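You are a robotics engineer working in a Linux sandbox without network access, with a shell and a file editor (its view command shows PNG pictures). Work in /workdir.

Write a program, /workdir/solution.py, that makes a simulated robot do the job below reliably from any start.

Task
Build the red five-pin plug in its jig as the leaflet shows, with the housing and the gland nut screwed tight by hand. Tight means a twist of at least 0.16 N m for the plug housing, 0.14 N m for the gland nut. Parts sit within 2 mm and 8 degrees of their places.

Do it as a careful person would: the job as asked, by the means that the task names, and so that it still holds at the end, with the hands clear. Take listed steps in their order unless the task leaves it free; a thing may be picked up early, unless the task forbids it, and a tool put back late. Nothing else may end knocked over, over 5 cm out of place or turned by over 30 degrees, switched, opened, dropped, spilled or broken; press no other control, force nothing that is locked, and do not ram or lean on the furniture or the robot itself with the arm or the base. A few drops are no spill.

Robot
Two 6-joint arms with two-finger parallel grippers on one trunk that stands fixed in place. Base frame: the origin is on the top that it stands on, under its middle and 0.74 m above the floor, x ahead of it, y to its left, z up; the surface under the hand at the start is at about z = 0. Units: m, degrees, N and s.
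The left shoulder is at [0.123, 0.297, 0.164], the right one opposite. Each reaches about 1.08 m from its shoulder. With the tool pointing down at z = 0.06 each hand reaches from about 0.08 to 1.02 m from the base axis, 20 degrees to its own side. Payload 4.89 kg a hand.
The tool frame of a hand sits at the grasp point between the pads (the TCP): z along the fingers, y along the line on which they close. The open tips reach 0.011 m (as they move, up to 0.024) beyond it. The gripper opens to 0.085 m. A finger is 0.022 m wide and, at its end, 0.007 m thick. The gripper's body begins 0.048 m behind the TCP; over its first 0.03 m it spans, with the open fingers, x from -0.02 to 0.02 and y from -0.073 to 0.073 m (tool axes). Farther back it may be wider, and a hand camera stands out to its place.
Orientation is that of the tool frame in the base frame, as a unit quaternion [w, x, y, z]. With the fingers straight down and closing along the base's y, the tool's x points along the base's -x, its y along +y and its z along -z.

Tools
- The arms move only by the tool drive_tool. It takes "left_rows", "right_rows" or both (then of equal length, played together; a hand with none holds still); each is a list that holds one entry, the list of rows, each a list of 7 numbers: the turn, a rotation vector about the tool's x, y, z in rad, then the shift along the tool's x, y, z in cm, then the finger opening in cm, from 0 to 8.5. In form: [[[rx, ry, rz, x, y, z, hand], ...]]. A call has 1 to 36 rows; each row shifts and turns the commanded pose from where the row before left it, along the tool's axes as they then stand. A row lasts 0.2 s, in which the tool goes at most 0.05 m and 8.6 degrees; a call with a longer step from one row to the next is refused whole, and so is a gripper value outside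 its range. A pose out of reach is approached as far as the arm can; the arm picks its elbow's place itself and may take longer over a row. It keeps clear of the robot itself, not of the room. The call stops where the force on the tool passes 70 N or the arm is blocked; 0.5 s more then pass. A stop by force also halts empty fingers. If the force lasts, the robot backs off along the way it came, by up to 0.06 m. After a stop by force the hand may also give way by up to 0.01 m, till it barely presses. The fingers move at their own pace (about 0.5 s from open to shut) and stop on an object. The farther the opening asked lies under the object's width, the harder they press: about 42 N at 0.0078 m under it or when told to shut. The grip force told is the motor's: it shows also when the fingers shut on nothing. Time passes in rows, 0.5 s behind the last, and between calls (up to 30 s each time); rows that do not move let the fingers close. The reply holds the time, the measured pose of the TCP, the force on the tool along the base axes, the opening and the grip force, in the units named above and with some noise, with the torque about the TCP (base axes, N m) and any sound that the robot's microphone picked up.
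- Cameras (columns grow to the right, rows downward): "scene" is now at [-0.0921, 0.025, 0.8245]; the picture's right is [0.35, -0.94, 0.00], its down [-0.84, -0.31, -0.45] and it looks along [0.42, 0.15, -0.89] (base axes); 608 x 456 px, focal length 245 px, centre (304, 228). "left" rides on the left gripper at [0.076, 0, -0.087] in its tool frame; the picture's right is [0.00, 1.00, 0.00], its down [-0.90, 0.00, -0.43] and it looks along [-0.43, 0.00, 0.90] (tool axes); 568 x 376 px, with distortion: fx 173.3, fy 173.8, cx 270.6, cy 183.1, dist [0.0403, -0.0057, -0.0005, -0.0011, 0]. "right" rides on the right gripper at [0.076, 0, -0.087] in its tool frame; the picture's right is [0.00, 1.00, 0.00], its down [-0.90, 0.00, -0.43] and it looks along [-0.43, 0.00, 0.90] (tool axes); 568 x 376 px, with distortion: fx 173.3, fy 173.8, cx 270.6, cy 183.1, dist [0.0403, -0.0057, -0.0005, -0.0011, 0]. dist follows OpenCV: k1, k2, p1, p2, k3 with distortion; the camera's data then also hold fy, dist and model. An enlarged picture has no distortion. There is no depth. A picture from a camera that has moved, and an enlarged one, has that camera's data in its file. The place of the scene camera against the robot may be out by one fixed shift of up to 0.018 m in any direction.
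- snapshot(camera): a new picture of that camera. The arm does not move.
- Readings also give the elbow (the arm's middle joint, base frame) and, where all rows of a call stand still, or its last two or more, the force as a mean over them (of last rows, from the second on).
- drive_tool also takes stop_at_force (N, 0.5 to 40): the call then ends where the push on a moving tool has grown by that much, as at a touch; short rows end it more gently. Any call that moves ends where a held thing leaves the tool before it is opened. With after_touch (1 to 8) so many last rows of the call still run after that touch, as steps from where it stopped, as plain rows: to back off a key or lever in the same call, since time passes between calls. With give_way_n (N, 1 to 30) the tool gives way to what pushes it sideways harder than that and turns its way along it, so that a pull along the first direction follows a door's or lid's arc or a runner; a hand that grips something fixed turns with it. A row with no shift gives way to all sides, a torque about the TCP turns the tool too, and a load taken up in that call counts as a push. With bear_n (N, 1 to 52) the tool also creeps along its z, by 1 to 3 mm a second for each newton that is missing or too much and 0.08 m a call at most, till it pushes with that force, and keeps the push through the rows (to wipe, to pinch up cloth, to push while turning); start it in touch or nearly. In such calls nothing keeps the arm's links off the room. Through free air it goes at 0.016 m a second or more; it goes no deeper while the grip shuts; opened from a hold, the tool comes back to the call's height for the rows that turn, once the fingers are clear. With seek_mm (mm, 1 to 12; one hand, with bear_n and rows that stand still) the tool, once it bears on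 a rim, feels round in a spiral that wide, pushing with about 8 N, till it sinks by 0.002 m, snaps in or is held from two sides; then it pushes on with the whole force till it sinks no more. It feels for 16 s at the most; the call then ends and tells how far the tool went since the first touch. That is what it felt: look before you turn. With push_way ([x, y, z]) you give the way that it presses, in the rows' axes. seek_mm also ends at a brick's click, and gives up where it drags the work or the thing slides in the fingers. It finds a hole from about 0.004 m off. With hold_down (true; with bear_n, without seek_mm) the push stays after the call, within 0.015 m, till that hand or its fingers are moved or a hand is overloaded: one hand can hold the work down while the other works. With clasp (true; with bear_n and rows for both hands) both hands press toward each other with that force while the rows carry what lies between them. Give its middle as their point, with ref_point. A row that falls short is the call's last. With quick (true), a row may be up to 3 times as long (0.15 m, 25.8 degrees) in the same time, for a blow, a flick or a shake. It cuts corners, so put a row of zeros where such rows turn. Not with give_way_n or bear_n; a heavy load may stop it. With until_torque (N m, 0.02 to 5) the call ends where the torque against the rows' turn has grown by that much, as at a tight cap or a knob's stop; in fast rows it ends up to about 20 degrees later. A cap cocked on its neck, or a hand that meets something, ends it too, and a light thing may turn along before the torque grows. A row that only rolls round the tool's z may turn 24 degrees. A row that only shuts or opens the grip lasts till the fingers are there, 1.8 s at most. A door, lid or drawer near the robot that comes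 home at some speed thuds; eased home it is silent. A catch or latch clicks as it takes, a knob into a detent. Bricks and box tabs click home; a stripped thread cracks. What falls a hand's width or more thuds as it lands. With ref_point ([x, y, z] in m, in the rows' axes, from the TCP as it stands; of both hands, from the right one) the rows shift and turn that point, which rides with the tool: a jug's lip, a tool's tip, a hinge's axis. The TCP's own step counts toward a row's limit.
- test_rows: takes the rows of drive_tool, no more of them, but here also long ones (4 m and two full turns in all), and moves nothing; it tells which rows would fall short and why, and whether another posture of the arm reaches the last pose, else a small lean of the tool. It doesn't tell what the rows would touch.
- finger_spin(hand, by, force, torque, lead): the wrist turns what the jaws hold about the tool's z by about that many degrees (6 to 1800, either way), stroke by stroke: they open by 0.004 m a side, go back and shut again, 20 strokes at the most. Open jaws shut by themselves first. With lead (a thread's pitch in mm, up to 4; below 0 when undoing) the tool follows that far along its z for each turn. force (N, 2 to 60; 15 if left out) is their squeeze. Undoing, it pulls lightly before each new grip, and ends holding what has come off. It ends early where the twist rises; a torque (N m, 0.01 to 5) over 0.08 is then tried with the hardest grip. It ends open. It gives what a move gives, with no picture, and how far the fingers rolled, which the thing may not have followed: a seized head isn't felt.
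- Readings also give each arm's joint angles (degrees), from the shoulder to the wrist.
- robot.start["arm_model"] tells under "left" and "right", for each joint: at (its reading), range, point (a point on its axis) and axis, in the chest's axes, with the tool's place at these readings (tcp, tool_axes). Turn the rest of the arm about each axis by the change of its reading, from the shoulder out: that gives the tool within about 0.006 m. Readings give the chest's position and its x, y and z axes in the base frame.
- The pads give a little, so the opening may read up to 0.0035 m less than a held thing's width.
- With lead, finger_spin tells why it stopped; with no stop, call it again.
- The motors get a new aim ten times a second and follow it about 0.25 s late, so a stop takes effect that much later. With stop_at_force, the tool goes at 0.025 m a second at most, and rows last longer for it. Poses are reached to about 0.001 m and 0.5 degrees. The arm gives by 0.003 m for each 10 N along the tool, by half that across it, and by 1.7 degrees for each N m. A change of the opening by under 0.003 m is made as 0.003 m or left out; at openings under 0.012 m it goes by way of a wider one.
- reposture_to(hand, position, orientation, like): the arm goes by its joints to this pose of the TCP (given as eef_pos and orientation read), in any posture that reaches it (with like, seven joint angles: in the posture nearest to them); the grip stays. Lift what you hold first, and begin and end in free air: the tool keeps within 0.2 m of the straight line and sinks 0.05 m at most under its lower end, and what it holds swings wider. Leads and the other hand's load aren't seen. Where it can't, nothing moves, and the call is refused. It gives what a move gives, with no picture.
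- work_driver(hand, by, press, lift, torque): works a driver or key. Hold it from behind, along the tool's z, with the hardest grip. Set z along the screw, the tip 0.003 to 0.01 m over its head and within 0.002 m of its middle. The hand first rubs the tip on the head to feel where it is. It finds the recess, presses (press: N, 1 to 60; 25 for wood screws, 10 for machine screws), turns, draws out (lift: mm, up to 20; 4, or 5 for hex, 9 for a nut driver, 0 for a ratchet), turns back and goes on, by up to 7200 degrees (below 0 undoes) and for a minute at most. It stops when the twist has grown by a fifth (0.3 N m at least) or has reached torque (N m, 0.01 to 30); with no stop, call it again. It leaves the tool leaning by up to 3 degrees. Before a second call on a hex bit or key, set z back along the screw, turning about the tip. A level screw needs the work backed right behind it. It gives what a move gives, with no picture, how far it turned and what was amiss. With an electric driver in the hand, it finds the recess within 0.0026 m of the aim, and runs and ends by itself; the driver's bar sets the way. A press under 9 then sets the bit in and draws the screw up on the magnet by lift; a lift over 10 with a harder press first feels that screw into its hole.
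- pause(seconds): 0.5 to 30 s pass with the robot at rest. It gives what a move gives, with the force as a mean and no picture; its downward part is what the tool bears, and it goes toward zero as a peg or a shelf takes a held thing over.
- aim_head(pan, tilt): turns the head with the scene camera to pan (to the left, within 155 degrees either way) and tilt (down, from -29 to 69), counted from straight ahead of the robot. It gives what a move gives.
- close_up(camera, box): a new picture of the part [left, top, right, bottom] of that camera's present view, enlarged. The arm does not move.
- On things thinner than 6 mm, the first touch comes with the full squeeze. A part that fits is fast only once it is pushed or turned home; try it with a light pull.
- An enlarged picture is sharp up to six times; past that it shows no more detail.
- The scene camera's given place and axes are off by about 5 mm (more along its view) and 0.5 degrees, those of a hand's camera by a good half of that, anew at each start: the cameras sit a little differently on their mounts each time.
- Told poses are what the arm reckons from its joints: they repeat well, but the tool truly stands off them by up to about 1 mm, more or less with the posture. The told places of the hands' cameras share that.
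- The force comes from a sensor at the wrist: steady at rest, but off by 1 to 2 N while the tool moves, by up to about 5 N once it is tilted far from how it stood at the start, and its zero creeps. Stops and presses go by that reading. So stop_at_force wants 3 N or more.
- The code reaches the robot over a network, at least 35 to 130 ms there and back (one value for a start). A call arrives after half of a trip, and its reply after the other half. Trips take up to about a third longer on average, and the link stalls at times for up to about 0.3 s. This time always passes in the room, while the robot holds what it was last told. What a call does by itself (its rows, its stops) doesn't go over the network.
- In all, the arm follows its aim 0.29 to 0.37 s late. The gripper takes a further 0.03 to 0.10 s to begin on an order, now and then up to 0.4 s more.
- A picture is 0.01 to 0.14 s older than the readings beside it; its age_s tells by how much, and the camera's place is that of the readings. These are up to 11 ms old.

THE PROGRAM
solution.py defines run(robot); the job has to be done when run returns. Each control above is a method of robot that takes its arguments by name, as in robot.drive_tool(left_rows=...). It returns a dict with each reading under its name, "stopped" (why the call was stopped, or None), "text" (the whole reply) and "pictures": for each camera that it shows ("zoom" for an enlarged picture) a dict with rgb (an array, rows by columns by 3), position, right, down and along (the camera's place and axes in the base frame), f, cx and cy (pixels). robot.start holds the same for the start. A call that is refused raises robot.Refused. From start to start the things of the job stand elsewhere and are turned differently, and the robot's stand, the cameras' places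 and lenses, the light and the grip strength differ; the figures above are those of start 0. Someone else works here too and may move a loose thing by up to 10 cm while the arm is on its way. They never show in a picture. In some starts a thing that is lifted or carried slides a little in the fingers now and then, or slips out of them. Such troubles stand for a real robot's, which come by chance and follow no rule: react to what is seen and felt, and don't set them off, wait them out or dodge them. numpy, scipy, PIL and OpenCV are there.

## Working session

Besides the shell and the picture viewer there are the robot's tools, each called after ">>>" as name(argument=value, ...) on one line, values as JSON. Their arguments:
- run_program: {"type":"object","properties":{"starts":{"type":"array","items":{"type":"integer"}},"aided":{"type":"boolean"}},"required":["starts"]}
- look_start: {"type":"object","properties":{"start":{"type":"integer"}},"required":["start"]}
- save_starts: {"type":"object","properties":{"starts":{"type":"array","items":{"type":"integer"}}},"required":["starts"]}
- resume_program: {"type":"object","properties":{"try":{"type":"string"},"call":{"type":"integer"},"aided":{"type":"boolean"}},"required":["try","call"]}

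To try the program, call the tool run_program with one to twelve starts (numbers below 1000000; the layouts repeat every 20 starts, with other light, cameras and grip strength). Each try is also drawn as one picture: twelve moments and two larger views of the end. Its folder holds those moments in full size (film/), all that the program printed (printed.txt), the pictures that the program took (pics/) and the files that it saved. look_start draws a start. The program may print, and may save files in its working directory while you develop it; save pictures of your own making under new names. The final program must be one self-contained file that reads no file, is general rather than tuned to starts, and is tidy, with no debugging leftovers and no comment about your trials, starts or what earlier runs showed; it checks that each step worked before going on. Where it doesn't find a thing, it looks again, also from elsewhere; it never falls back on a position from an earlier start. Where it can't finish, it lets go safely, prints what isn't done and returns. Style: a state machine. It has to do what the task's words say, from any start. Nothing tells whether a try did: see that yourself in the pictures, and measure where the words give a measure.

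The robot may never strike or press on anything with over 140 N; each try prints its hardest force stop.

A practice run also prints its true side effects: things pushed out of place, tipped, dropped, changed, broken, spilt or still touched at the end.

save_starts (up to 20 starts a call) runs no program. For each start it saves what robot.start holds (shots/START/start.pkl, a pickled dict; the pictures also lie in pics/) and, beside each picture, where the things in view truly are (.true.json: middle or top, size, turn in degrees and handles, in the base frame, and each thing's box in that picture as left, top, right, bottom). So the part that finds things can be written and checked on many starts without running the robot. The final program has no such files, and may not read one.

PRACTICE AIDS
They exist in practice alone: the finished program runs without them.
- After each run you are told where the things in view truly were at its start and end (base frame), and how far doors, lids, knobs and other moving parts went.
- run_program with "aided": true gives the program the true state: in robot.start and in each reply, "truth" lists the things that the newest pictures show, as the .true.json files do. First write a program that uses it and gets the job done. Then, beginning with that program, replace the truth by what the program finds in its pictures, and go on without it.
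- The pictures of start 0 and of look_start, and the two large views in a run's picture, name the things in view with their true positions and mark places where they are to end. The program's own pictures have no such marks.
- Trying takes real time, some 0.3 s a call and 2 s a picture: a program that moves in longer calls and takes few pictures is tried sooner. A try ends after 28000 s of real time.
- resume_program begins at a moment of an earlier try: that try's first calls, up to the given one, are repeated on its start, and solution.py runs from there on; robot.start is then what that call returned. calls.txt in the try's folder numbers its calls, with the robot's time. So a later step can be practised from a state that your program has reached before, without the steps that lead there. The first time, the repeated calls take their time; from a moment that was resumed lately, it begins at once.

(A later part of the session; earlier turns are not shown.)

```bash
cd /workdir && cat src/f_job.py
```

```text
# ---------------------------------------------------------------- the steps

# A way to hold a fallen part: the hand's pose in the part's frame, the width between the pads,
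# the tilts at which the part may be put down, and points of it that the fingers must stay above.
Grip = namedtuple("Grip", "rank hand width slopes underside")
PAD_POINTS = [(0, 10), (5, 6), (-5, 6), (0, 3), (8.5, 2.5), (-8.5, 2.5)]
TIPPED = 26     # a part let go at this tilt settles upright by itself


@dataclass
class Step:
    """One step of the leaflet. Heights count from the jig's floor to the part's foot."""

    shape: Shape
    base: Shape             # what it is put on
    seat: float             # its height when fitted
    caught: float           # below this height it may be let go
    tips: float             # how far above its foot the fingertips hold it
    width: float            # between the pads
    squeeze: float = 85.0   # how much farther than that they are told to shut
    aside: float = 0.0      # from its axis to the middle of the grip
    lug: float = 0.0        # how much wider it is over its key
    shaft: float = 0.0      # how thick a pin is below its head
    leans: tuple = (0, 15, 30, 45)
    hole: int = None        # of the shroud
    lead: float = 0.0       # of its thread
    twist: float = 0.0      # N m, to which it is tightened

    def grasp(self, spin, pitch, side=1):
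        """The hand's pose in the part's frame; a leaning hand holds it near the pads' lower corner."""
        along = np.clip(pitch / 4, -7, 7)
        over_lug = 3.5 if self.lug and abs(np.sin(np.radians(spin))) > 0.85 else 0
        height = self.tips + over_lug + (11 - abs(along)) * abs(np.sin(np.radians(pitch)))
        return turn(z=spin) @ shift(0, side * self.aside, height) @ turn(y=pitch) @ pads(self.width, along, 0)

    def grips(self):
        """The ways to hold a fallen part: on its waist, else by its ends or, if it is a pin, by its shaft."""
        shape, (low, high) = self.shape, self.shape.waist
        lying, upright = [shape.side, -shape.side], [0] if self.shaft else [0, TIPPED, -TIPPED, 180]
        waist = np.vstack([circle(shape.radius, height)[0] for height in shape.waist])
        heights = dict.fromkeys([(low + high) / 2, max((low + high) / 2, high - 5)])
        holds = product(PAD_POINTS, heights, dict.fromkeys([self.aside, -self.aside]))
        for (rank, (point, height, aside)), pitch in product(enumerate(holds), range(-180, 180, 10)):
            hand = shift(0, aside, height) @ turn(y=pitch) @ pads(self.width, *point)
            yield Grip(rank, hand, self.width, upright + lying, waist)
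        if self.shaft:
            holds = product((0, 8.5, -8.5), (32, 22, 42, 8))
            for (rank, (along, height)), pitch in product(enumerate(holds), range(-180, 180, 10)):
                hand = shift(z=height) @ turn(y=pitch) @ pads(self.shaft, along, 2)
                yield Grip(12 + rank, hand, self.shaft, lying, np.vstack([waist, circle(self.shaft / 2, height)[0]]))
        else:
            length = shape.height - shape.outside[0, 1]
            for (rank, point), way in product(enumerate(PAD_POINTS), (90, -90)):
                hand = shift(*shape.middle) @ turn(y=90) @ turn(z=way) @ pads(length, *point)
                yield Grip(12 + rank, hand, length, lying, waist)

    def slopes(self, grip):
        """The tilts at which the part can be put down from a grip, each with the hand's lean."""
        for slope in grip.slopes:
            tool = self.shape.resting(slope) @ grip.hand
            if 180 - tilt(tool) < 76 and (lowest(tool, grip.width) > -1.5 or self.shaft and not slope):
                yield slope, 180 - tilt(tool)


STEPS = [
    Step(SHROUD, JIG, seat=0, caught=2, tips=28, width=56, lug=4.5),
    Step(GASKET, SHROUD, seat=37, caught=54.5, tips=1, width=4.2, aside=26, leans=(0, 30, 45)),
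    Step(EARTH_PIN, SHROUD, seat=4, caught=38, tips=59, width=11, shaft=7, hole=0),
    *(Step(THIN_PIN, SHROUD, seat=4, caught=38, tips=59, width=8.6, shaft=5, hole=hole) for hole in (2, 3, 1, 4)),
    Step(RETAINER, SHROUD, seat=53, caught=56, tips=3.5, width=45),
    Step(HOUSING, SHROUD, seat=43, caught=52, tips=18, width=56.8, lead=3, twist=0.3),
    Step(SEAL, HOUSING, seat=97, caught=100, tips=10.5, width=20.5, squeeze=3.5),
    Step(RING, HOUSING, seat=106, caught=109, tips=4.5, width=26.6),
    Step(NUT, HOUSING, seat=98, caught=107, tips=8, width=36.7, lead=2, twist=0.26),
]

# ---------------------------------------------------------------- the job


class Job:
    """The state machine: each state is a method that returns the next one.

    Once:            raise_hands, find_jig, calibrate_cameras
    For each step:   search, approach, pick, carry, line_up, insert, release, (screw), inspect
    Badly seated:    press or unscrew, then inspect or carry again
    Part has fallen: lost, search, examine, retrieve, set_down
    At the end:      finish, or give_up after too many tries
    """

    HIGH = 380.0        # a hand at this height passes over everything
    CARRY = 85.0        # a load at this height passes over the loose parts
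    HEADINGS = range(-105, 106, 15)

    def __init__(self, robot):
        self.robot = robot
        self.left, self.right = self.arms = [Arm(robot, side) for side in ("left", "right")]
        self.arm = None
        self.bench = Bench()
        self.jig = None
        self.todo = list(STEPS)
        self.fitted = []        # (shape, pose in the jig's frame)
        self.target = None      # the sighting of the part that is aimed at
        self.grasp = None       # the hand's planned pose in that part's frame
        self.choice = None      # a key for that grasp, under which its tries are counted
        self.held = None        # the held part's pose in the hand's frame
        self.place = None       # a hand pose at which the held part can be put down
        self.begin_step()

    def begin_step(self):
        self.tries, self.tight = {}, False
        self.last_seen, self.fallen, self.viewpoints, self.leads = None, False, [], []

    def run(self):
        state = self.raise_hands
        try:
            while state:
                state = state()
        except (Trouble, self.robot.Refused) as trouble:
            self.give_up(trouble)

    # -------- helpers

    @property
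    def step(self):
        return self.todo[0]

    def count(self, what, most):
        """Counts a try within the present step, and gives up after too many."""
        self.tries[what] = self.tries.get(what, 0) + 1
        if self.tries[what] > most:
            raise Trouble(f"too many tries to {what}")
        return self.tries[what]

    def assembly(self, arm):
        """The jig and the fitted parts as (shape, pose), where this arm sees them."""
        jig = self.jig if arm.jig is None else arm.jig
        return [(JIG, jig)] + [(shape, jig @ frame) for shape, frame in self.fitted]

    def assembly_top(self, arm):
        return max(frame[2, 3] + shape.height for shape, frame in self.assembly(arm))

    def seat(self, arm):
        """Where the present part belongs."""
        step = self.step
        base = [frame for shape, frame in self.assembly(arm) if shape is step.base][0]
        place = HOLE_SPOTS[step.hole] if step.hole is not None else (0, 0)
        return at_height(base @ shift(*place), arm.jig[2, 3] + step.seat)

    def obstacles(self, arm):
        return np.vstack([self.bench.obstacles(), *(apply(frame, shape.shell) for shape, frame in self.assembly(arm))])

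    def arms_for(self, point):
        """Both arms, the one that is better placed for a point first."""
        return self.arms if point[1] > self.jig[1, 3] + 90 else self.arms[::-1]

    def use(self, arm):
        """Makes this the working arm, and takes the other one out of its way."""
        if self.arm not in (arm, None):
            self.park(self.arm)
        self.arm = arm

    def park(self, arm):
        self.travel(arm, pointing_down(340, self.jig[1, 3] + arm.sign * 380, 330))

    def way(self, arm, start, end, held=None):
        """Up, across and down from one pose to another, clear of all that stands on the bench."""
        floor = max(self.CARRY, self.assembly_top(arm) + 12)
        load = np.zeros((1, 3)) if held is None else apply(held, self.step.shape.shell)
        frames = [between(start, end, share) for share in np.linspace(0, 1, 11)]
        hang = max(frame[2, 3] - min(lowest(frame, 12), apply(frame, load)[:, 2].min()) for frame in frames)
        height = max(start[2, 3], end[2, 3], floor + hang)
        if any(arm.room(at_height(frame, height), arm.gap, self.bench.leaflet) <= 0 for frame in frames[1:-1]):
            height = max(height, self.HIGH)
        return [*arm.way_round(at_height(start, height), at_height(end, height)), end]

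    def travel(self, arm, target, opening=None):
        if apart(arm.aim, target) < 15 and abs(arm.yaw - heading(target)) < 10:
            return arm.move(target, opening=opening)
        return arm.move(*self.way(arm, arm.aim, target, self.held), opening=opening)

    def view_of(self, arm, point, size, height, ahead=50.0, spin=0.0):
        """Takes a picture of a point from the first viewpoint that is free and in reach."""
        self.use(arm)
        obstacles = np.vstack([self.obstacles(arm), self.bench.ground(point, self.jig)])
        for yaw, pitch in product((0, -40, 40, -80, 80), (0, 15, 30, 45)):
            tool = standing(*point, spin + yaw) @ turn(y=pitch) @ shift(ahead, 0, height) @ FINGERS_DOWN
            tool = at_height(tool, max(tool[2, 3], self.CARRY))
            beyond_shoulder = arm.from_foot(origin(tool @ CAMERA)) > 215
            if abs(spin + yaw) < 115 and beyond_shoulder and arm.room(tool, 85, obstacles) > 10 \
                    and arm.can_reach(self.way(arm, arm.aim, tool)) and self.travel(arm, tool, opening=85):
                return arm.look(point, size)
        return None

    def missing_shapes(self):
        return list(dict.fromkeys(step.shape for step in self.todo))

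    def best_sighting(self):
        return next((sighting for sighting in self.bench.loose if sighting.shape is self.step.shape), None)

    # -------- getting ready

    def raise_hands(self):
        """Takes both hands up and out to their own sides."""
        for arm in self.arms:
            arm.move(pointing_down(*origin(arm.aim)[:2], self.HIGH), opening=85)
        for arm in self.arms[::-1] if self.left.aim[1, 3] < 200 else self.arms:
            if not arm.move(pointing_down(340, arm.sign * 380, self.HIGH)):
                raise Trouble("an arm is blocked")
        return self.find_jig

    def find_jig(self):
        """Looks down on the bench from one place after another until the jig shows."""
        for arm, x, y in ((self.right, 260, 50), (self.right, 260, -150), (self.left, 260, 250), (self.left, 340, 50)):
            arm.move(pointing_down(x + 40, y, self.HIGH))
            view = arm.look([x, y, 0], 400)
            self.bench.record(view)
            for _, frame in spot(view, JIG, shift(z=JIG.FLOOR), 0.7)[:4]:
                frame, support = measure(view, JIG, frame, 6.0)
                if support > 0.5:
                    self.jig, self.arm = frame, arm
                    self.left.wall = self.right.wall = frame[0, 3] + self.bench.WALL
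                    self.park(self.left if arm is self.right else self.right)
                    return self.calibrate_cameras
            arm.move(pointing_down(340, arm.sign * 380, self.HIGH))
        raise Trouble("the jig is not to be seen")

    def calibrate_cameras(self):
        """Finds for each camera how it sits on its mount, and where its arm has the jig."""
        self.count("calibrate the cameras", 4)
        arm = next(arm for arm in (self.arm, *self.arms) if arm.jig is None)
        self.use(arm)
        middle, views = origin(self.jig), []
        self.travel(arm, pointing_down(*middle[:2], 130), opening=85)
        for yaw, ahead, pitch in ((0, 0, 0), (70, 0, 0), (70, 55, 0), (-70, 55, 0), (-70, 0, 0), (0, 0, 30)):
            tool = standing(*middle[:2], 95, yaw) @ shift(ahead) @ turn(y=pitch) @ FINGERS_DOWN
            if arm.can_reach([tool]) and arm.move(tool, settle=2):
                views.append(arm.look(middle + 6 * UP, 125))
        if len(views) >= 4:
            mount, jig, misfit = calibrate(views, self.jig)
            if misfit < 0.25:
                arm.mount, arm.jig = mount, best_turn(views[0], JIG, jig, JIG.SECTOR)
                self.jig = arm.jig
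                for point in self.tiles(arm):
                    self.take_stock(point, 300)
        return self.calibrate_cameras if any(arm.jig is None for arm in self.arms) else self.search

    def tiles(self, arm):
        """The middles of the pictures that cover an arm's side of the station."""
        x, y, _ = origin(self.jig)
        return [np.array([x + ahead, y + (260 if arm is self.left else -170), 0]) for ahead in (110, -90)]

    def take_stock(self, point, size, spin=0.0):
        """Notes the parts around a point; returns the picture, if one could be taken."""
        view = self.view_of(self.arms_for(point)[0], point, size, min(size + 10, 340), spin=spin)
        if view:
            self.bench.survey(view, self.missing_shapes(), self.jig)
        return view

    # -------- fetching a part

    def plan_search(self):
        """Where to look: where the part was last, among the parts like it, and all over the station."""
        attempt = self.count("find it", 12)
        views = [(point, 300) for arm in self.arms for point in self.tiles(arm)]
        pins = [origin(frame) for _, shape, frame in self.bench.loose if isinstance(shape, Pin)]
        if pins and isinstance(self.step.shape, Pin):
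            views.insert(0, (np.median(pins, axis=0) + 50 * UP, 130))
        if self.last_seen is not None:
            views = [(self.last_seen, 330)] + sorted(views, key=lambda view: np.linalg.norm(view[0] - self.last_seen))
        return [(*view, (0, 60, -60)[(attempt - 1) % 3]) for view in views]

    def search(self):
        """Looks for the present part, a picture at a time; after one round also for one that has fallen over."""
        if self.leads:
            return self.examine
        if self.best_sighting():
            self.viewpoints = []
            return self.approach
        self.viewpoints = self.viewpoints or self.plan_search()
        view = self.take_stock(*self.viewpoints.pop(0))
        if view and self.fallen:
            self.leads = self.bench.leads(view, self.step.shape, self.assembly(self.arm))
        self.fallen = self.fallen or not (self.viewpoints or self.best_sighting())
        return self.search

    def placings(self, arm, held):
        """Hand poses that put the held part on its seat, the easiest first."""
        seat = self.seat(arm)
        tool = seat @ inverse(held)
        spins = [0] if self.step.shape.keyed else [yaw - heading(tool) for yaw in self.HEADINGS]
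< truncated lines 291-431 >
...3 and apart(found.frame, self.jig) > 45
        if stands and (floor or not isinstance(shape, Pin)) and self.count("take it standing", 30) % 3:
            upright = Sighting(3, shape, measure(views[-1], shape, standing(*origin(middle)[:2], floor), 2.0)[0])
            if self.plan(upright) is not None:
                self.bench.loose.insert(0, upright)
                return self.approach
        return self.retrieve

    def rescues(self, frame):
        """Grasps for a part in any attitude, each with the tilt at which it can be set down: the best first."""
        step, shape = self.step, self.step.shape
        obstacles = np.vstack([self.obstacles(self.arm), self.bench.ground(apply(frame, shape.middle), self.jig)])
        options = []
        spun = [(spin, frame @ turn(z=spin)) for spin in range(0, 360, 15)]
        for grip in step.grips():
            slopes, floor = list(step.slopes(grip)), apply(frame, grip.underside)[:, 2].min()
            for spin, part in spun if slopes else ():
                tool = part @ grip.hand
                roll, lean, yaw = abs(np.degrees(np.arcsin(tool[2, 1]))), 180 - tilt(tool), heading(tool)
                if roll > 52 or lean > 76 or abs(yaw) > 160 or lowest(tool, grip.width) < floor + 0.5:
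                    continue
                for rank, arm in enumerate(self.arms_for(origin(frame))):
                    room = arm.room(tool, grip.width + 9, obstacles)
                    choice = (arm.side, grip.width, round(yaw / 40), round(1.5 * tool[2, 0]), round(spin / 20))
                    cost = (15 * max(0, 5 - room) + lean ** 2 / 150 + roll + yaw ** 2 / 800 + 3 * grip.rank
                            + 15 * rank + 30 * self.tries.get(choice, 0))
                    options += [(cost + last_lean ** 2 / 150 + slope ** 2 / 100, choice, arm, tool, grip, slope)
                                for slope, last_lean in slopes if room > 0.5]
        return [option[1:] for option in sorted(options, key=lambda option: option[0])]

    def resting_places(self, arm, held, slope):
        """Hand poses that set the part down on free mat, with room to stand it up; an upright pin goes to its seat."""
        step, shape = self.step, self.step.shape
        if isinstance(shape, Pin) and not slope:
            return self.placings(arm, held)[:4]
        standing_up = [standing(0, 0, shape.waist.mean(), 90 - 90 * sign) @ turn(y=10 - 0.45 * sign * slope)
                       @ pads(step.width, *PAD_POINTS[0]) for sign in (1, -1)]
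        places = []
        for point in self.bench.free_spots(self.jig):
            obstacles = np.vstack([self.obstacles(arm), self.bench.ground(point, self.jig)])
            frames = [standing(*point, yaw) @ shape.resting(slope) for yaw in range(-90, 91, 30)]
            if abs(slope) == shape.side:
                frames = [frame for frame in frames if self.roomiest(arm, frame @ standing_up, obstacles)]
            places += self.roomiest(arm, [frame @ inverse(held) for frame in frames], obstacles)[:1]
        return sorted(places, key=lambda tool: apart(tool, self.jig) - min(arm.from_foot(origin(tool)), 400))[:4]

    def retrieve(self):
        """Takes the fallen part with a leaning hand, so that turning the hand sets it upright, or nearer to that."""
        self.count("retrieve it", 10)
        step, shape, axis = self.step, self.step.shape, self.target.frame[:3, 2]
        middle = apply(self.target.frame, shape.middle)
        frame = standing(*middle, bearing(axis)) @ turn(y=tilt(self.target.frame)) @ shift(*-shape.middle)
        sunk = self.bench.floor_height(shape, shift(*middle)) - apply(frame, shape.points)[:, 2].min()
        frame = shift(z=max(0, sunk)) @ frame
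        tried = set()
        for self.choice, arm, tool, grip, slope in self.rescues(frame):
            if (self.choice, slope) in tried:
                continue
            tried.add((self.choice, slope))
            back = -tool[:3, 2] if step.aside else unit(UP - tool[2, 1] * tool[:3, 1])
            above, held = shift(*(shape.radius + 25) * back) @ tool, inverse(grip.hand)
            self.use(arm)
            way_in = [*self.way(arm, arm.aim, above), tool]
            places = self.resting_places(arm, held, slope) if arm.can_reach(way_in) else []
            place = next((place for place in places if arm.can_reach(way_in + self.way(arm, tool, place, held))), None)
            if place is None:
                continue
            spare = 9 + 2 * min(step.lug, arm.room(tool, grip.width + 9, self.obstacles(arm)))
            if not (self.travel(arm, above, opening=85) and self.take(tool, above, grip.width, spare, 1.0)):
                break
            self.held = inverse(arm.tool) @ tool @ held
            if isinstance(shape, Pin) and not slope:
                return self.carry
            self.place = place
            return self.set_down
        self.let_go_at(middle)
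        self.leads = [middle]
        return self.examine

    def set_down(self):
        """Sets the held part down at the place chosen for that, or else where it came from, and lets go."""
        arm, step, place = self.arm, self.step, self.place
        above = shift(z=45 if isinstance(step.shape, Pin) else 12) @ place
        arm.move(*self.way(arm, arm.aim, above, self.held), settle=2)
        if not self.holds():
            return self.lost
        arm.feel(origin(place) - 3 * UP - origin(arm.aim), 4, step=2)
        point = apply(arm.tool @ self.held, step.shape.middle)
        arm.grip(arm.gap + 14)
        arm.move(shift(z=step.shape.radius + 40) @ arm.aim)
        self.let_go_at(point)
        return self.search

    # -------- fitting it

    def carry(self):
        """Brings the part above its seat."""
        self.count("carry it", 20)
        arm = self.arm
        lift = max(self.assembly_top(arm) + 20, self.CARRY) - self.seat(arm)[2, 3]
        ways = ([*self.way(arm, arm.aim, shift(z=lift) @ tool, self.held), tool]
                for tool in self.placings(arm, self.held))
        way = next((way for way in ways if arm.can_reach(way)), None)
        if way is None:
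            return self.set_down
        arrived = arm.move(*way[:-1], settle=2)
        if not self.holds():
            return self.lost
        return self.line_up if arrived else self.carry

    def line_up(self):
        """Measures how the part sits in the fingers."""
        arm, step, shape = self.arm, self.step, self.step.shape
        view = arm.look(apply(arm.tool @ self.held, shape.middle), max(2 * shape.radius, 0.8 * shape.height) + 25)
        frame, pivot = view.tool @ self.held, view.tool @ shift(z=finger_reach(step.width) - 4)
        (firm, firm_support), (slid, slid_support) = (
            fit_pose([view], shape, frame, freedom + [4 * shape.keyed], pivot=pivot, tries=4000)
            for freedom in ([2, 1, 3, 1.5, 3], [6, 1.5, 9, 3, 14]))
        self.held = inverse(view.tool) @ (slid if slid_support > firm_support + 0.03 else firm)
        return self.insert

    def foot_height(self):
        return (self.arm.tool @ self.held)[2, 3] - self.arm.jig[2, 3]

    def insert(self):
        """Lowers the part until it touches, and tells by its height whether it went in."""
        attempt = self.count("fit it", 12)
        arm, step, hover = self.arm, self.step, self.arm.aim
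        tool = min(self.placings(arm, self.held), key=lambda tool: abs(heading(tool) - arm.yaw), default=None)
        if tool is None or attempt % 6 == 0:
            return self.set_down
        if attempt > 2:
            tool = shift(*apply(turn(z=137 * attempt), [0.9, 0, 0])) @ tool
        entry = self.assembly_top(arm) + 4 - self.seat(arm)[2, 3]
        arm.move(shift(z=entry + 8) @ tool, step=10, settle=0)
        arm.move_exactly(shift(z=entry) @ tool, step=10, settle=0)
        depth = entry + 3
        if step.hole is not None:
            tips = apply(arm.aim, [(x, 0, finger_reach(step.width)) for x in (-11, 11)])
            depth = min(depth, tips[:, 2].min() - self.assembly_top(arm) - 2.5)
        touched = arm.feel(-depth * UP, 4, step=2.5)
        if touched and self.holds() and self.foot_height() > step.caught and not step.aside:
            arm.seek(2 if attempt < 3 else 4, 8)
        if not self.holds():
            return self.lost
        if self.foot_height() < step.caught:
            return self.release
        arm.move(at_height(arm.aim, hover[2, 3]), settle=2)
        return self.line_up if self.holds() else self.lost

    def release(self):
        """Lets go of the part; an upright hand stays round one that is to be screwed."""
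        arm, step = self.arm, self.step
        if step.aside:
            arm.move(shift(z=1) @ arm.aim, settle=0)
        arm.grip(step.width + (9 if step.aside else 13))
        self.held = None
        if step.lead and tilt(arm.aim) > 177:
            return self.screw
        self.withdraw()
        return self.screw if step.lead else self.inspect

    def top_with_part(self):
        return max(self.seat(self.arm)[2, 3] + self.step.shape.height, self.assembly_top(self.arm))

    def withdraw(self):
        arm = self.arm
        arm.move(at_height(arm.aim, max(arm.aim[2, 3] + 10, self.top_with_part() + 45)), settle=0)

    def get_round(self):
        """Brings the upright, open hand round the part on its thread; backs out if a finger lands on it."""
        arm, step = self.arm, self.step
        x, y, z = origin(self.seat(arm))
        tool = pointing_down(x, y, z + 6 + step.tips + finger_reach(step.width), np.clip(arm.yaw, -105, 105))
        arm.move_exactly(at_height(tool, max(arm.aim[2, 3], tool[2, 3])), opening=step.width + 13, settle=0)
        if arm.aim[2, 3] > tool[2, 3] + 3 and arm.feel(origin(tool) - origin(arm.aim), 6, step=4):
            self.withdraw()
            return False
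        return True

    def screw(self):
        """Turns the part home by hand, until the wrist feels that it is tight."""
        self.count("tighten it", 6)
        arm, step = self.arm, self.step
        if not self.get_round():
            return self.doubt()
        self.tight = any("rose to the torque" in arm.spin(angle, step.lead, step.twist) for angle in (1500, 400))
        self.withdraw()
        return self.inspect

    def unscrew(self):
        """Takes a part that went tight too soon off its thread, to start it anew."""
        self.count("start its thread", 3)
        arm, step = self.arm, self.step
        self.tight = False
        if not self.get_round():
            return self.doubt()
        if not any("has come off" in arm.spin(-1200, -step.lead, 3 * step.twist) for _ in range(3)):
            self.withdraw()
            return self.inspect
        arm.grip(step.width - step.squeeze)
        self.held = inverse(step.grasp(0, 0))
        return self.carry

    def find_on_seat(self, view):
        """How the present part lies on its seat, level or cocked: its pose and the share of its edges found."""
        shape, seat, assembly = self.step.shape, self.seat(self.arm), self.assembly(self.arm)
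        guesses = [(seat, 1.5, 1.5), (seat, 8, 6)]
        if not isinstance(shape, Pin):
            guesses += [(shift(z=7) @ seat @ turn(x, y), 4, 6) for x, y, _ in circle(12, 0, 8)[0]]
        fits = [fit_pose([view], shape, guess, [1.5, 1.5, rise, lean, lean, 4 * shape.keyed], assembly)
                for guess, rise, lean in guesses]

        def merit(fit):
            frame, support = fit
            colour = 0 if isinstance(shape, Pin) else match_colours(view, shape, frame)[0]
            return support + 0.5 * colour - 0.005 * tilt(frame)

        return max(fits, key=merit)

    def inspect(self):
        """Looks whether the part sits where it belongs, from a second side if in doubt."""
        self.count("see it seated", 20)
        arm, step = self.arm, self.step
        shape, seat = step.shape, self.seat(arm)
        middle = apply(seat, UP * shape.height * 0.7)
        yaw, self.target = np.clip(arm.yaw, -60, 60), Sighting(0, shape, seat)
        for yaw in (yaw, yaw - np.copysign(60, yaw)):
            self.travel(arm, pointing_down(*middle[:2], self.top_with_part() + 45, yaw), opening=85)
            view = arm.look(middle, max(2 * shape.radius, 30) + 30)
            frame, support = self.find_on_seat(view)
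            seated = -2 < frame[2, 3] - seat[2, 3] < 2.4 and tilt(frame) < 4 and apart(frame, seat) < 2.5
            if support > 0.52 and seated and (self.tight or not step.lead):
                frame, _ = fit_pose([view], shape, seat, [1.5, 1.5, 0, 0, 0, 4 * shape.keyed], self.assembly(arm))
                return self.next_step(inverse(arm.jig) @ frame)
            if support > max(0.52, self.target.score) and frame[2, 3] > seat[2, 3] - 2:
                self.target = Sighting(support, shape, frame)
        if not self.target.score:
            self.let_go_at(origin(seat))
            return self.search
        if self.tight:
            return self.unscrew
        if step.lead:
            return self.screw if tilt(self.target.frame) < 8 else self.doubt()
        return self.press if self.count("press it home", 9) % 4 else self.doubt()

    def press(self):
        """Presses the high side of a part down with one finger of the open hand, first on top, then at its rim."""
        arm, shape, opening = self.arm, self.step.shape, 70.0
        seat, high = self.seat(arm), bearing(-self.target.frame[:3, 2])
        outward = apply(turn(z=high), [1, 0, 0])
        for inset in (7.0, 2.5):
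            tip = origin(seat) + (shape.radius - inset - opening / 2) * outward + shape.height * UP
            tool = pointing_down(*tip + finger_reach(opening) * UP, wrap(2 * high - 180) / 2)
            above = at_height(tool, self.top_with_part() + finger_reach(opening) + 10)
            arm.move(at_height(above, arm.aim[2, 3]), opening=opening)
            arm.move_exactly(above)
            arm.feel(origin(tool) - UP - origin(arm.aim), 5, step=2.5)
            arm.move(shift(*3 * outward + UP) @ arm.aim, shift(*3 * outward) @ above)
        return self.inspect

    def next_step(self, place):
        print(f"{self.step.shape.name}: fitted")
        self.fitted.append((self.todo.pop(0).shape, place))
        self.begin_step()
        return self.search if self.todo else self.finish

    # -------- ending

    def finish(self):
        self.park(self.arm)
        print("The plug is built.")

    def give_up(self, trouble):
        """Puts down what is held, takes the hand away and tells what is left to do."""
        try:
            if self.held is not None:
                self.set_down()
            if self.arm:
                self.arm.move(at_height(self.arm.aim, self.HIGH), opening=85)
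        except self.robot.Refused as refusal:
            print(f"The hand could not be taken away: {refusal}")
        print(f"Stopped: {trouble}. Not done: {', '.join(step.shape.name for step in self.todo)}.")


def run(robot):
    Job(robot).run()
```

```bash
cd /workdir && sed -n 285,435p src/f_job.py
```

```text
    def placings(self, arm, held):
        """Hand poses that put the held part on its seat, the easiest first."""
        seat = self.seat(arm)
        tool = seat @ inverse(held)
        spins = [0] if self.step.shape.keyed else [yaw - heading(tool) for yaw in self.HEADINGS]
        tools = [seat @ turn(z=spin) @ inverse(held) for spin in spins]
        obstacles = np.vstack([self.bench.obstacles(), self.bench.ground(origin(seat), self.jig)])
        return self.roomiest(arm, tools, obstacles)

    def roomiest(self, arm, tools, obstacles):
        """Those of the hand poses that are free, the easiest first."""
        tools = [tool for tool in tools if abs(heading(tool)) < 115]
        rooms = [arm.room(tool, self.step.width + 14, obstacles) for tool in tools]
        order = np.argsort([abs(heading(tool)) - 10 * room for tool, room in zip(tools, rooms)])
        return [tools[index] for index in order if rooms[index] > 0]

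    def hover(self, tool, frame):
        """A pose above a grasp from which the part is seen well."""
        return at_height(tool, max(tool[2, 3] + 30, frame[2, 3] + self.step.shape.height + 50, self.CARRY + 15))

    def plan(self, sighting):
        """Chooses the arm, and returns the grasp in reach that has the most room and leans least."""
        step, frame = self.step, sighting.frame
        obstacles = self.obstacles(self.arm)
        obstacles = obstacles[np.linalg.norm(obstacles - origin(frame), axis=1) < 90 + 2 * obstacles[:, 2]]
        options = []
        for yaw, pitch, side in product(self.HEADINGS, step.leans, (1, -1) if step.aside else (1,)):
            grasp = step.grasp(yaw - bearing(frame[:3, 0]), pitch, side)
            room = clearance(frame @ grasp, step.width + 14, obstacles)
            last = heading(self.seat(self.arm) @ grasp) if step.shape.keyed else 0
            if room > 0.5 and abs(last) < 110:
                cost = 15 * max(0, 5 - room) + pitch + (abs(yaw) + abs(last)) / 8 + max(abs(yaw), abs(last)) / 20
                for rank, arm in enumerate(self.arms_for(origin(frame))):
                    choice = (arm.side, yaw, pitch, side)
                    options.append((cost + 70 * rank + 12 * self.tries.get(choice, 0), choice, arm, grasp))
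        for _, self.choice, arm, grasp in sorted(options, key=lambda option: option[0]):
            tool, held = frame @ grasp, inverse(grasp)
            if arm.from_foot(apply(tool, -240 * UP)) < 200:
                continue
            hover = self.hover(tool, frame)
            spare = shift(*(8 * unit(arm.foot - origin(tool)[:2])), -3) @ tool
            for place in self.placings(arm, held)[:1]:
                self.use(arm)
                if arm.can_reach([*self.way(arm, arm.aim, hover), spare, *self.way(arm, tool, place, held)]):
                    return grasp
        return None

    def approach(self):
        """Goes above the part and looks at it, until it is found where the plan had it."""
        self.count("get at it", 20)
        self.target = target = self.best_sighting()
        self.last_seen = origin(at_height(target.frame, 0))
        self.grasp = self.plan(target)
        if self.grasp is None:
            return self.doubt()
        arm, shape = self.arm, target.shape
        if not self.travel(arm, self.hover(target.frame @ self.grasp, target.frame), opening=85):
            return self.approach
        view = arm.look(apply(target.frame, shape.plain.middle), max(2 * shape.radius, shape.height, 45) + 35)
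        self.bench.forget(target)
        rivals = [other for other in self.missing_shapes() if other.colour == shape.colour]
        seen = [new for new in self.bench.survey(view, rivals, self.jig) if new.shape is shape]
        if not seen:
            return self.search
        found = min(seen, key=lambda new: apart(new.frame, target.frame))
        spin = wrap(bearing(found.frame[:3, 0]) - bearing(target.frame[:3, 0]))
        if apart(found.frame, target.frame) > 5 or abs(spin) > 10:
            return self.approach
        self.target = found
        return self.pick

    def holds(self):
        """Whether something keeps the fingers from shutting as far as they were told."""
        return self.arm.gap > self.arm.opening + 1.5

    def lower_onto(self, tool, on_floor):
        """Brings the open fingers round the part; where they come close to the floor, they feel for it."""
        arm = self.arm
        way = origin(tool) - origin(arm.aim)
        if not on_floor:
            return not arm.feel(way, 6, step=4) and arm.miss(tool) < 3
        if arm.feel(way - 6 * unit(way), 6, step=4):
            return False
        if arm.feel((6 + on_floor) * unit(way), 3, step=1.2):
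            return arm.tool[2, 3] < tool[2, 3] + 1.5 and arm.move(shift(*-unit(way)) @ arm.aim)
        return arm.miss(tool) < 3 + min(on_floor, 2)

    def take(self, tool, above, width, spare, on_floor):
        """Goes down from above and grips; backs out again unless the fingers shut on the part's width."""
        arm, step = self.arm, self.step
        self.count(self.choice, 8)
        arm.move_exactly(above, opening=width + spare, settle=2)
        if self.lower_onto(tool, on_floor) and -2.2 < arm.grip(width - step.squeeze) - width < 2.2 + step.lug:
            self.bench.forget(self.target)
            self.place = tool
            return True
        arm.grip(width + spare)
        arm.move(above)
        return False

    def pick(self):
        """Takes the standing part as planned, or has it looked at again."""
        attempt = self.count("pick it up", 12)
        tool = self.target.frame @ self.grasp
        if self.take(tool, at_height(tool, self.arm.aim[2, 3]), self.step.width, 14, 7 * (self.step.tips < 2)):
            self.held = inverse(self.grasp)
            return self.carry
        return self.approach if attempt % 3 else self.doubt()

    # -------- recovering a part that has fallen

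    def doubt(self):
        """Has the part that was aimed at looked at closely."""
        self.bench.forget(self.target)
        self.leads = [apply(self.target.frame, self.step.shape.middle)]
        return self.examine

    def let_go_at(self, point):
        """Forgets where the present part is, but for a guess."""
        self.held, self.last_seen, self.fallen, self.viewpoints = None, point * [1, 1, 0], True, []
        self.bench.loose = [sighting for sighting in self.bench.loose if sighting.shape is not self.step.shape]

    def lost(self):
        """The fingers are empty: the part may have dropped onto its seat, or somewhere on the way."""
        print(f"{self.step.shape.name}: slipped out of the fingers")
        arm = self.arm
        arm.accept_pose()
        self.let_go_at((origin(self.place) + 2 * origin(arm.aim)) / 3)
        return self.inspect if apart(arm.aim, self.jig) < 60 else self.search

    def examine(self):
        """Looks from three sides at what may be the part, and finds how it lies."""
        self.count("make it out", 30)
        point, shape = self.leads.pop(0), self.step.shape
        size, height = max(2 * shape.radius, shape.height) + 60, max(100, self.assembly_top(self.arm) + 50 - point[2])
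        arm = self.arms_for(point)[0]
        views = [self.view_of(arm, point, size, height, ahead, spin) for ahead, spin in ((0, 60), (100, 0), (0, -60))]
        views = [view for view in views if view]
        found = fit_fallen(views, shape, point, self.assembly(arm)) if len(views) > 1 else Sighting(0, shape, None)
        if found.score < 1.5 or apply(found.frame, shape.points)[:, 2].min() < -7:
            return self.search
        middle = shift(*apply(found.frame, shape.middle))
        self.bench.account_for(shape, middle)
        self.target, self.leads, self.viewpoints = found, [], []
        floor = self.bench.floor_height(shape, found.frame)
        stands = tilt(found.frame) < 6 and abs(found.frame[2, 3] - floor) < 3 and apart(found.frame, self.jig) > 45
        if stands and (floor or not isinstance(shape, Pin)) and self.count("take it standing", 30) % 3:
            upright = Sighting(3, shape, measure(views[-1], shape, standing(*origin(middle)[:2], floor), 2.0)[0])
            if self.plan(upright) is not None:
                self.bench.loose.insert(0, upright)
```

```bash
cd /workdir && cat src/a_base.py src/d_arm.py src/e_bench.py
```

```text
"""Builds the five-pin plug in its jig, with both arms and their hand cameras.

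Lengths are in mm, angles in degrees, poses are 4x4 matrices in the base frame.
A part's frame has its origin in the middle of its foot, z along its axis and
x toward its key or its big hole.
"""
from collections import namedtuple
from dataclasses import dataclass
from itertools import product

import cv2
import numpy as np
from scipy.optimize import least_squares
from scipy.spatial.distance import cdist
from scipy.spatial.transform import Rotation

# ---------------------------------------------------------------- geometry

UP = np.array([0.0, 0.0, 1.0])
FINGERS_DOWN = np.diag([-1.0, 1.0, -1.0, 1.0])


def pose(position=(0, 0, 0), rotation=None):
    result = np.eye(4)
    result[:3, 3] = position
    if rotation is not None:
        result[:3, :3] = rotation
    return result


def shift(x=0.0, y=0.0, z=0.0):
    return pose((x, y, z))


def turn(x=0.0, y=0.0, z=0.0):
    return pose(rotation=Rotation.from_rotvec([x, y, z], degrees=True).as_matrix())


def nudge(values):
    """The pose made of three shifts and a rotation vector."""
    return shift(*values[:3]) @ turn(*values[3:])


def inverse(frame):
    return np.linalg.inv(frame)


def apply(frame, points):
    return np.asarray(points, float) @ frame[:3, :3].T + frame[:3, 3]


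def origin(frame):
    return frame[:3, 3].copy()


def apart(one, other):
    """The level distance between two poses."""
    return np.linalg.norm(origin(one)[:2] - origin(other)[:2])


def rotation_vector(frame):
    return Rotation.from_matrix(frame[:3, :3]).as_rotvec(degrees=True)


def wrap(angle):
    return (angle + 180.0) % 360.0 - 180.0


def unit(vectors):
    return vectors / (np.linalg.norm(vectors, axis=-1, keepdims=True) + 1e-9)


def bearing(vector):
    return np.degrees(np.arctan2(vector[1], vector[0]))


def heading(tool):
    """The turn of a hand about the vertical; 0 when it closes along the base's y."""
    return wrap(bearing(tool[:3, 1]) - 90.0)


def tilt(frame):
    return np.degrees(np.arccos(np.clip(frame[2, 2], -1, 1)))


def standing(x, y, z, yaw=0.0):
    return shift(x, y, z) @ turn(z=yaw)


def pointing_down(x, y, z, yaw=0.0):
    return standing(x, y, z, yaw) @ FINGERS_DOWN


def between(start, end, share, spin=None):
    """A pose on the way from one hand pose to another, turning by `spin` about the vertical."""
    yaw = heading(start)
    spin = heading(end) - yaw if spin is None else spin
    lean = turn(z=-yaw) @ pose(rotation=start[:3, :3])
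    tip = rotation_vector(inverse(lean) @ turn(z=-heading(end)) @ end)
    place = origin(start) + share * (origin(end) - origin(start))
    return standing(*place, yaw + share * spin) @ lean @ turn(*(share * tip))


def at_height(frame, height):
    return shift(z=height - frame[2, 3]) @ frame


def finger_reach(gap):
    """How far the fingertips stand beyond the TCP; they swing on an arc."""
    return np.sqrt(57.5 ** 2 - (gap / 2 - 5.7) ** 2) - 33.0


def pads(gap, along, depth):
    """A hand that points down, with the origin `along` from the middle of its pads and `depth` from their tips."""
    return shift(-along, 0, finger_reach(gap) - depth) @ FINGERS_DOWN


def hand_boxes(gap):
    """Fingers, links, body, camera and wrist as opposite corners of boxes in the tool frame."""
    tip, half = finger_reach(gap), gap / 2
    finger = np.array([[(-11, half, tip - 14), (11, half + 7.5, tip)],
                       [(-8, half, tip - 14), (8, half + 13, tip - 4.5)],
                       [(-12, half, tip - 34), (12, half + 17, tip - 14)],
                       [(-20, half, -48), (20, half + 32, tip - 34)]])
    body = [[(-30, -75, -100), (30, 75, -46)], [(30, -25, -130), (102, 25, -72)], [(-48, -48, -340), (48, 48, -100)]]
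    return np.sort(np.concatenate([finger, finger * [1, -1, 1], body]), axis=1)


def lowest(tool, gap):
    """The height of a hand's lowest corner, with 5 mm to spare under its body."""
    boxes = hand_boxes(gap)
    heights = tool[2, 3] + (boxes * tool[2, :3]).min(axis=1).sum(axis=1)
    return min(heights[:-3].min(), heights[-3:].min() - 5)


def clearance(tool, gap, points, enough=20.0):
    """How far a hand keeps from the nearest of the points, counted up to `enough`."""
    boxes = hand_boxes(gap)
    local = apply(inverse(tool), points)
    near = (local > boxes.min(axis=(0, 1)) - enough) & (local < boxes.max(axis=(0, 1)) + enough)
    local = local[near.all(axis=1), None]
    outside = np.maximum(np.maximum(boxes[:, 0] - local, local - boxes[:, 1]), 0)
    return np.sqrt((outside ** 2).sum(axis=2).min(initial=enough ** 2))


class Trouble(Exception):
    """A step cannot be finished."""


# ---------------------------------------------------------------- arms


class Arm:
    """One arm with its gripper and its camera."""

    KEEP_OFF = 275.0        # from its own foot, on the way
    GIRTH = 70.0            # round the middles of the wrist's housings
    TRUNK = np.outer(np.arange(0, 260, 20), UP)

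    def __init__(self, robot, side):
        self.robot, self.side = robot, side
        self.sign = 1 if side == "left" else -1
        self.reply = robot.start
        self.lens = robot.start["pictures"][side]
        self.foot = 1000 * np.array(robot.start["arm_model"][side]["point"][0][:2])
        self.mount = np.zeros(6)        # how its camera sits off the nominal place
        self.jig = None                 # where this arm has the jig
        self.wall = np.inf              # the x that its wrist stays short of
        self.opening = min(85.0, self.gap)
        self.aim = self.winding = None  # the commanded pose, and how far the wrist is wound
        self.accept_pose()

    def reading(self, name):
        return np.asarray(self.reply[f"{self.side}_{name}"], float)

    @property
    def tool(self):
        w, x, y, z = self.reading("orientation")
        return pose(self.reading("eef_pos") * 1000, Rotation.from_quat([x, y, z, w]).as_matrix())

    @property
    def gap(self):
        return float(self.reading("finger_gap")) * 1000

    @property
    def yaw(self):
        """The commanded heading, counted on as far as the wrist is wound."""
        return self.winding + wrap(heading(self.aim) - self.winding)

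    def miss(self, target):
        """How far the hand stands off a pose, counting a degree as 1.6 mm."""
        error = inverse(target) @ self.tool
        return max(np.linalg.norm(origin(error)), 1.6 * np.linalg.norm(rotation_vector(error)))

    def accept_pose(self):
        """Takes the measured pose as the commanded one, with the wrist's winding."""
        self.aim = self.tool
        joints = self.reading("joint angles")
        self.winding = self.sign * (joints[-1] - joints[0])

    def from_foot(self, point):
        """The level distance of a point from the arm's foot."""
        return np.linalg.norm(point[:2] - self.foot)

    def wrist(self, tool):
        """The middles of the wrist's three housings."""
        last = apply(tool, -242 * UP)
        away = last[:2] - self.foot
        offset = np.degrees(np.arcsin(min(134 / np.linalg.norm(away), 1)))
        across = turn(z=bearing(away) + self.sign * offset)[:3, 1]
        second = last + 100 * unit(np.cross(across, tool[:3, 2]))
        return np.array([last, second, second + self.sign * 127 * across])

    def cramped(self, tool):
        """Whether the wrist comes close to the wall or the trunk, or folds the hand toward the forearm."""
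        wrist = self.wrist(tool)
        return (wrist[:, 0].max() + self.GIRTH > self.wall or cdist(wrist, self.TRUNK).min() < self.GIRTH
                or abs(unit(wrist[2] - wrist[1]) @ tool[:3, 2]) > 0.85)

    def room(self, tool, gap, points):
        """How far the hand and the wrist keep from the points, and the wrist from the work top."""
        if self.cramped(tool):
            return 0.0
        wrist = self.wrist(tool)
        return min(clearance(tool, gap, points), cdist(wrist, points).min(initial=wrist[:, 2].min()) - self.GIRTH)

    def rows_to(self, target, step, swing):
        """Rows along a straight line that never wind the wrist through its stop."""
        start, yaw = self.aim, self.yaw
        spin = heading(target) - yaw
        spin = wrap(spin) if abs(wrap(spin)) < 3 else spin
        tip = np.linalg.norm(rotation_vector(inverse(turn(z=spin) @ start) @ target))
        count = int(np.ceil(max(np.linalg.norm(origin(target) - origin(start)) / step, (abs(spin) + tip) / swing, 1)))
        rows = []
        for share in np.arange(1, count + 1) / count:
            change = inverse(self.aim) @ between(start, target, share, spin)
            angles = np.round(np.radians(rotation_vector(change)), 3)
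            travel = np.round(origin(change), 1)
            self.aim = self.aim @ shift(*travel) @ turn(*np.degrees(angles))
            rows.append([*map(float, angles), *map(float, travel / 10), self.opening / 10])
        self.winding = yaw + spin
        return rows

    def way_round(self, start, end):
        """Poses from `start` to `end` that keep away from the arm's own foot."""
        poses = [between(start, end, share) for share in np.linspace(0, 1, 4)]
        aways = [origin(frame)[:2] - self.foot for frame in poses]
        pushes = [unit(away) * max(0.0, self.KEEP_OFF - np.linalg.norm(away)) for away in aways]
        return [start, *(shift(*push) @ frame for push, frame in zip(pushes, poses) if np.any(pushes)), end]

    def can_reach(self, targets):
        """Whether the hand can go through the poses without getting cramped."""
        legs = zip([self.aim, *targets], targets)
        if any(self.cramped(between(*leg, share)) for leg in legs for share in (0.25, 0.5, 0.75, 1)):
            return False
        now = self.aim, self.winding
        rows = [row for target in targets for row in self.rows_to(target, 500, 120)]
        self.aim, self.winding = now
        return "fall short" not in self.robot.test_rows(**{f"{self.side}_rows": [rows]})["text"]

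    def rest_rows(self, count):
        return [[0.0] * 6 + [self.opening / 10] for _ in range(count)]

    def drive(self, rows, **options):
        for first in range(0, len(rows), 36):
            self.reply = self.robot.drive_tool(**{f"{self.side}_rows": [rows[first:first + 36]]}, **options)
            if self.reply["stopped"]:
                return False
        return True

    def move(self, *targets, opening=None, step=35.0, swing=8.0, settle=1):
        """Moves through the poses; tells whether the hand got to the last one."""
        if opening is not None:
            self.opening = float(np.clip(opening, 0, 85))
        rows = [row for target in targets for row in self.rows_to(target, step, swing)]
        if not self.drive(rows + self.rest_rows(settle)) or self.miss(self.aim) > 5:
            self.accept_pose()
            return False
        self.aim = between(self.aim, self.tool, 0.6, wrap(heading(self.tool) - heading(self.aim)))
        return True

    def move_exactly(self, target, **options):
        """Moves to a pose, and corrects what it misses by."""
        for _ in range(3):
            if not self.move(target, **options):
                return False
            if self.miss(target) < 0.8:
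                break
        return True

    def feel(self, way, force, step=2.0):
        """Moves by `way` until the hand meets something; tells whether it did."""
        start = self.aim
        if self.drive(self.rows_to(shift(*way) @ start, step, 8.0), stop_at_force=force):
            return False
        direction = unit(np.asarray(way, float))
        self.aim = shift(*(direction * (direction @ (origin(self.tool) - origin(start))))) @ start
        return True

    def grip(self, opening):
        self.opening = float(np.clip(opening, 0, 85))
        self.drive(self.rest_rows(1))
        return self.gap

    def seek(self, reach, force):
        """Feels round with the held part until it sinks in, and pushes it home."""
        self.drive(self.rest_rows(2), bear_n=force, seek_mm=reach, push_way=[*map(float, -self.aim[2, :3])])
        self.accept_pose()

    def spin(self, angle, lead, torque):
        """Screws the part between the fingers; tells why that stopped early, if it did."""
        self.reply = self.robot.finger_spin(hand=self.side, by=angle, force=15, torque=torque, lead=lead)
        self.accept_pose()
        return self.reply["stopped"] or ""

    def look(self, point, size):
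        """An enlarged picture that shows `size` mm around a point."""
        lens = self.lens
        x, y, depth = apply(inverse(self.tool @ CAMERA @ nudge(self.mount)), point)
        height, width = lens["rgb"].shape[:2]
        depth = max(depth, 30.0)
        half = np.array([width, height]) * np.clip(lens["f"] * size / depth / height, 1 / 6, 1) / 2
        middle = lens["f"] * np.array([x, y]) / depth + [lens["cx"], lens["cy"]]
        middle = np.clip(middle, half, [width, height] - half)
        box = [int(round(value)) for value in (*(middle - half), *(middle + half))]
        picture = self.robot.close_up(camera=self.side, box=box)["pictures"]["zoom"]
        return View(picture, origin(self.tool), self.gap, self.mount)


# ---------------------------------------------------------------- the bench


class Bench:
    """What the pictures have shown of the work top: trays, the leaflet and the loose parts."""

    CELL, RIM, TRAY_FLOOR, HOLDER = 2.5, 14.0, 4.0, 28.0
    STATION, WALL = 470.0, 425.0        # how far the station goes beside the jig, and behind it

    def __init__(self):
        x, y = np.mgrid[-50:800:self.CELL, -700:800:self.CELL]
        self.cells = np.dstack([x, y, np.zeros_like(x)])
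        self.floor = np.zeros(x.shape, np.uint8)
        self.depth = np.zeros(x.shape)
        self.rims = self.leaflet = np.zeros((0, 3))
        self.loose = []

    def record(self, view):
        """Maps the mat, the trays with their rims, and the leaflet that stands behind them."""
        low, high = (view.colours_at(self.cells + height * UP) for height in (0, self.RIM))
        self.floor[np.isin(low, (LIGHT, RED, DARK)) & (self.floor == NOTHING)] = LIGHT
        self.floor[np.isin(low, (BLUE, ORANGE)) & (low == high)] = BLUE
        self.floor[(low == MAT) | (high == MAT)] = MAT
        mat, tray = (opened(self.floor == kind, (3, 3)) for kind in (MAT, BLUE))
        self.rims = self.cells[tray & cv2.dilate(mat, np.ones((5, 5))) > 0] + self.RIM * UP
        paper = cv2.morphologyEx(np.uint8(self.floor == LIGHT), cv2.MORPH_CLOSE, np.ones((3, 3)))
        paper[self.cells[..., 0] < 300] = 0
        paper = opened(paper, (7, 61), borderValue=0)
        self.depth = self.CELL * np.cumsum(np.maximum.accumulate(paper, axis=0), axis=0)
        depth = cv2.dilate(self.depth, np.ones((9, 13)))[::2, ::4]
        self.leaflet = (self.cells[::2, ::4] + 2.75 * depth[..., None] * UP)[(depth > 0) & (depth < 105)]

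    def under(self, layer, points):
        """What a map holds under the points."""
        index = np.round((points - self.cells[0, 0])[..., :2] / self.CELL).astype(int)
        index = np.clip(index, 0, np.array(layer.shape) - 1)
        return layer[index[..., 0], index[..., 1]]

    def floor_height(self, shape, frame):
        """The height of what a part stands on: a tray or the mat."""
        around = self.under(self.floor, origin(frame) + circle(shape.radius + 4, 0)[0])
        return self.TRAY_FLOOR if (around == BLUE).sum() >= (around == MAT).sum() else 0.0

    def candidates(self, view, shape, jig):
        """Where a shape's colours show on this station's work top."""
        if isinstance(shape, Pin):
            found = [(score, frame) for score, frame in spot(view, shape.end, shift(z=self.TRAY_FLOOR))
                     if (self.under(self.floor, origin(frame) + circle(12, 0)[0]) == BLUE).mean() > 0.3]
        else:
            found = [(score, at_height(frame, self.floor_height(shape, frame)))
                     for score, frame in spot(view, shape, shift(z=2))]
        return [(score, frame) for score, frame in found
                if apart(frame, jig) > 45 and self.covers(origin(frame), jig)][:7]

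    def covers(self, point, jig):
        """Whether a point is on this station, between the robot and the leaflet."""
        return point[0] > 50 and abs(point[1] - jig[1, 3]) < self.STATION and self.under(self.depth, point) < 5

    def leads(self, view, shape, assembly):
        """Points where a part may lie in any attitude, on the work top or on the assembly; the likeliest first."""
        jig, top = assembly[0][1], max(frame[2, 3] + other.height for other, frame in assembly)
        known = [(other, frame) for score, other, frame in self.loose
                 if score > 1.8 and (other is not shape or isinstance(shape, Pin))]
        found = []
        for middle, breadth in patches(view, shape, assembly + known):
            low, high = (view.on_level(middle, height + min(shape.radius, shape.height / 2)) for height in (2, top))
            for point in (low, high) if apart(shift(*high), jig) < 35 else (low,):
                if self.covers(point, jig):
                    score, frame = match_fallen([view], shape, point, breadth / 3)[0]
                    found.append((score, shift(*apply(frame, shape.middle))))
        return [origin(frame) for score, frame in distinct(found, 8) if score > 0.45][:3]

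    def free_spots(self, jig):
        """The points of the mat near the jig that are farthest from everything else."""
        room = self.CELL * cv2.distanceTransform(np.uint8(self.floor == MAT), cv2.DIST_L2, 5)[::4, ::4]
        cells = self.cells[::4, ::4]
        near = (room > 45) & (cells[..., 0] > 100) & (np.abs(cells - origin(jig))[..., :2] < [200, 330]).all(axis=-1)
        spots = distinct([(free, shift(*cell)) for free, cell in zip(room[near], cells[near])], 60)
        return [origin(frame) for _, frame in spots[:12]]

    def survey(self, view, shapes, jig):
        """Brings the list of loose parts up to date from a picture; returns what it showed."""
        self.record(view)
        found = []
        for shape in shapes:
            for score, frame in self.candidates(view, shape, jig):
                frame, support = measure(view, shape, frame, 3.0)
                found.append(Sighting(score + 2 * support, shape, frame))
        unseen = [old for old in self.loose
                  if old.shape not in shapes or not view.sees(apply(old.frame, old.shape.shell)).all()]
        self.loose, shown, taken = [], [], np.zeros(view.colours.shape, bool)
        for new in sorted(unseen + found, key=lambda sighting: -sighting.score - 0.6 * np.log(sighting.shape.radius)):
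            if new.score < 1.5 or any(apart(new.frame, old.frame) < max(new.shape.radius, old.shape.radius)
                                      for old in self.loose):
                continue
            if any(new is other for other in found):
                body = paint(view, new.shape, new.frame) > 0
                if (body & taken).sum() > 0.5 * body.sum():
                    continue
                taken |= body
                shown.append(new)
            self.loose.append(new)
        return shown

    def forget(self, sighting):
        self.loose = [other for other in self.loose if other is not sighting]

    def account_for(self, shape, middle):
        """Drops the sightings that a fallen part explains: those in its place, and weak ones of its colour close by."""
        self.loose = [other for other in self.loose if apart(other.frame, middle) > other.shape.radius
                      + shape.height * (other.shape.colour == shape.colour and other.score < 1.75)]

    def ground(self, point, jig):
        """Obstacles away from a point: all that is not mat, as high as the pin holder, and the next stations."""
        cells, floor = self.cells[::5, ::5], self.floor[::5, ::5]
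        distance = np.linalg.norm((cells - point)[..., :2], axis=-1)
        cells = cells[(floor != MAT) & (floor != NOTHING) & (distance > 50) & (distance < 350)] + self.HOLDER * UP
        fence = product(range(0, 800, 25), jig[1, 3] + np.array([-1, 1]) * (self.STATION + 100), range(0, 250, 40))
        return np.vstack([cells, list(fence)])

    def obstacles(self):
        return np.vstack([self.rims, self.leaflet, *(apply(frame, shape.shell) for _, shape, frame in self.loose)])
```

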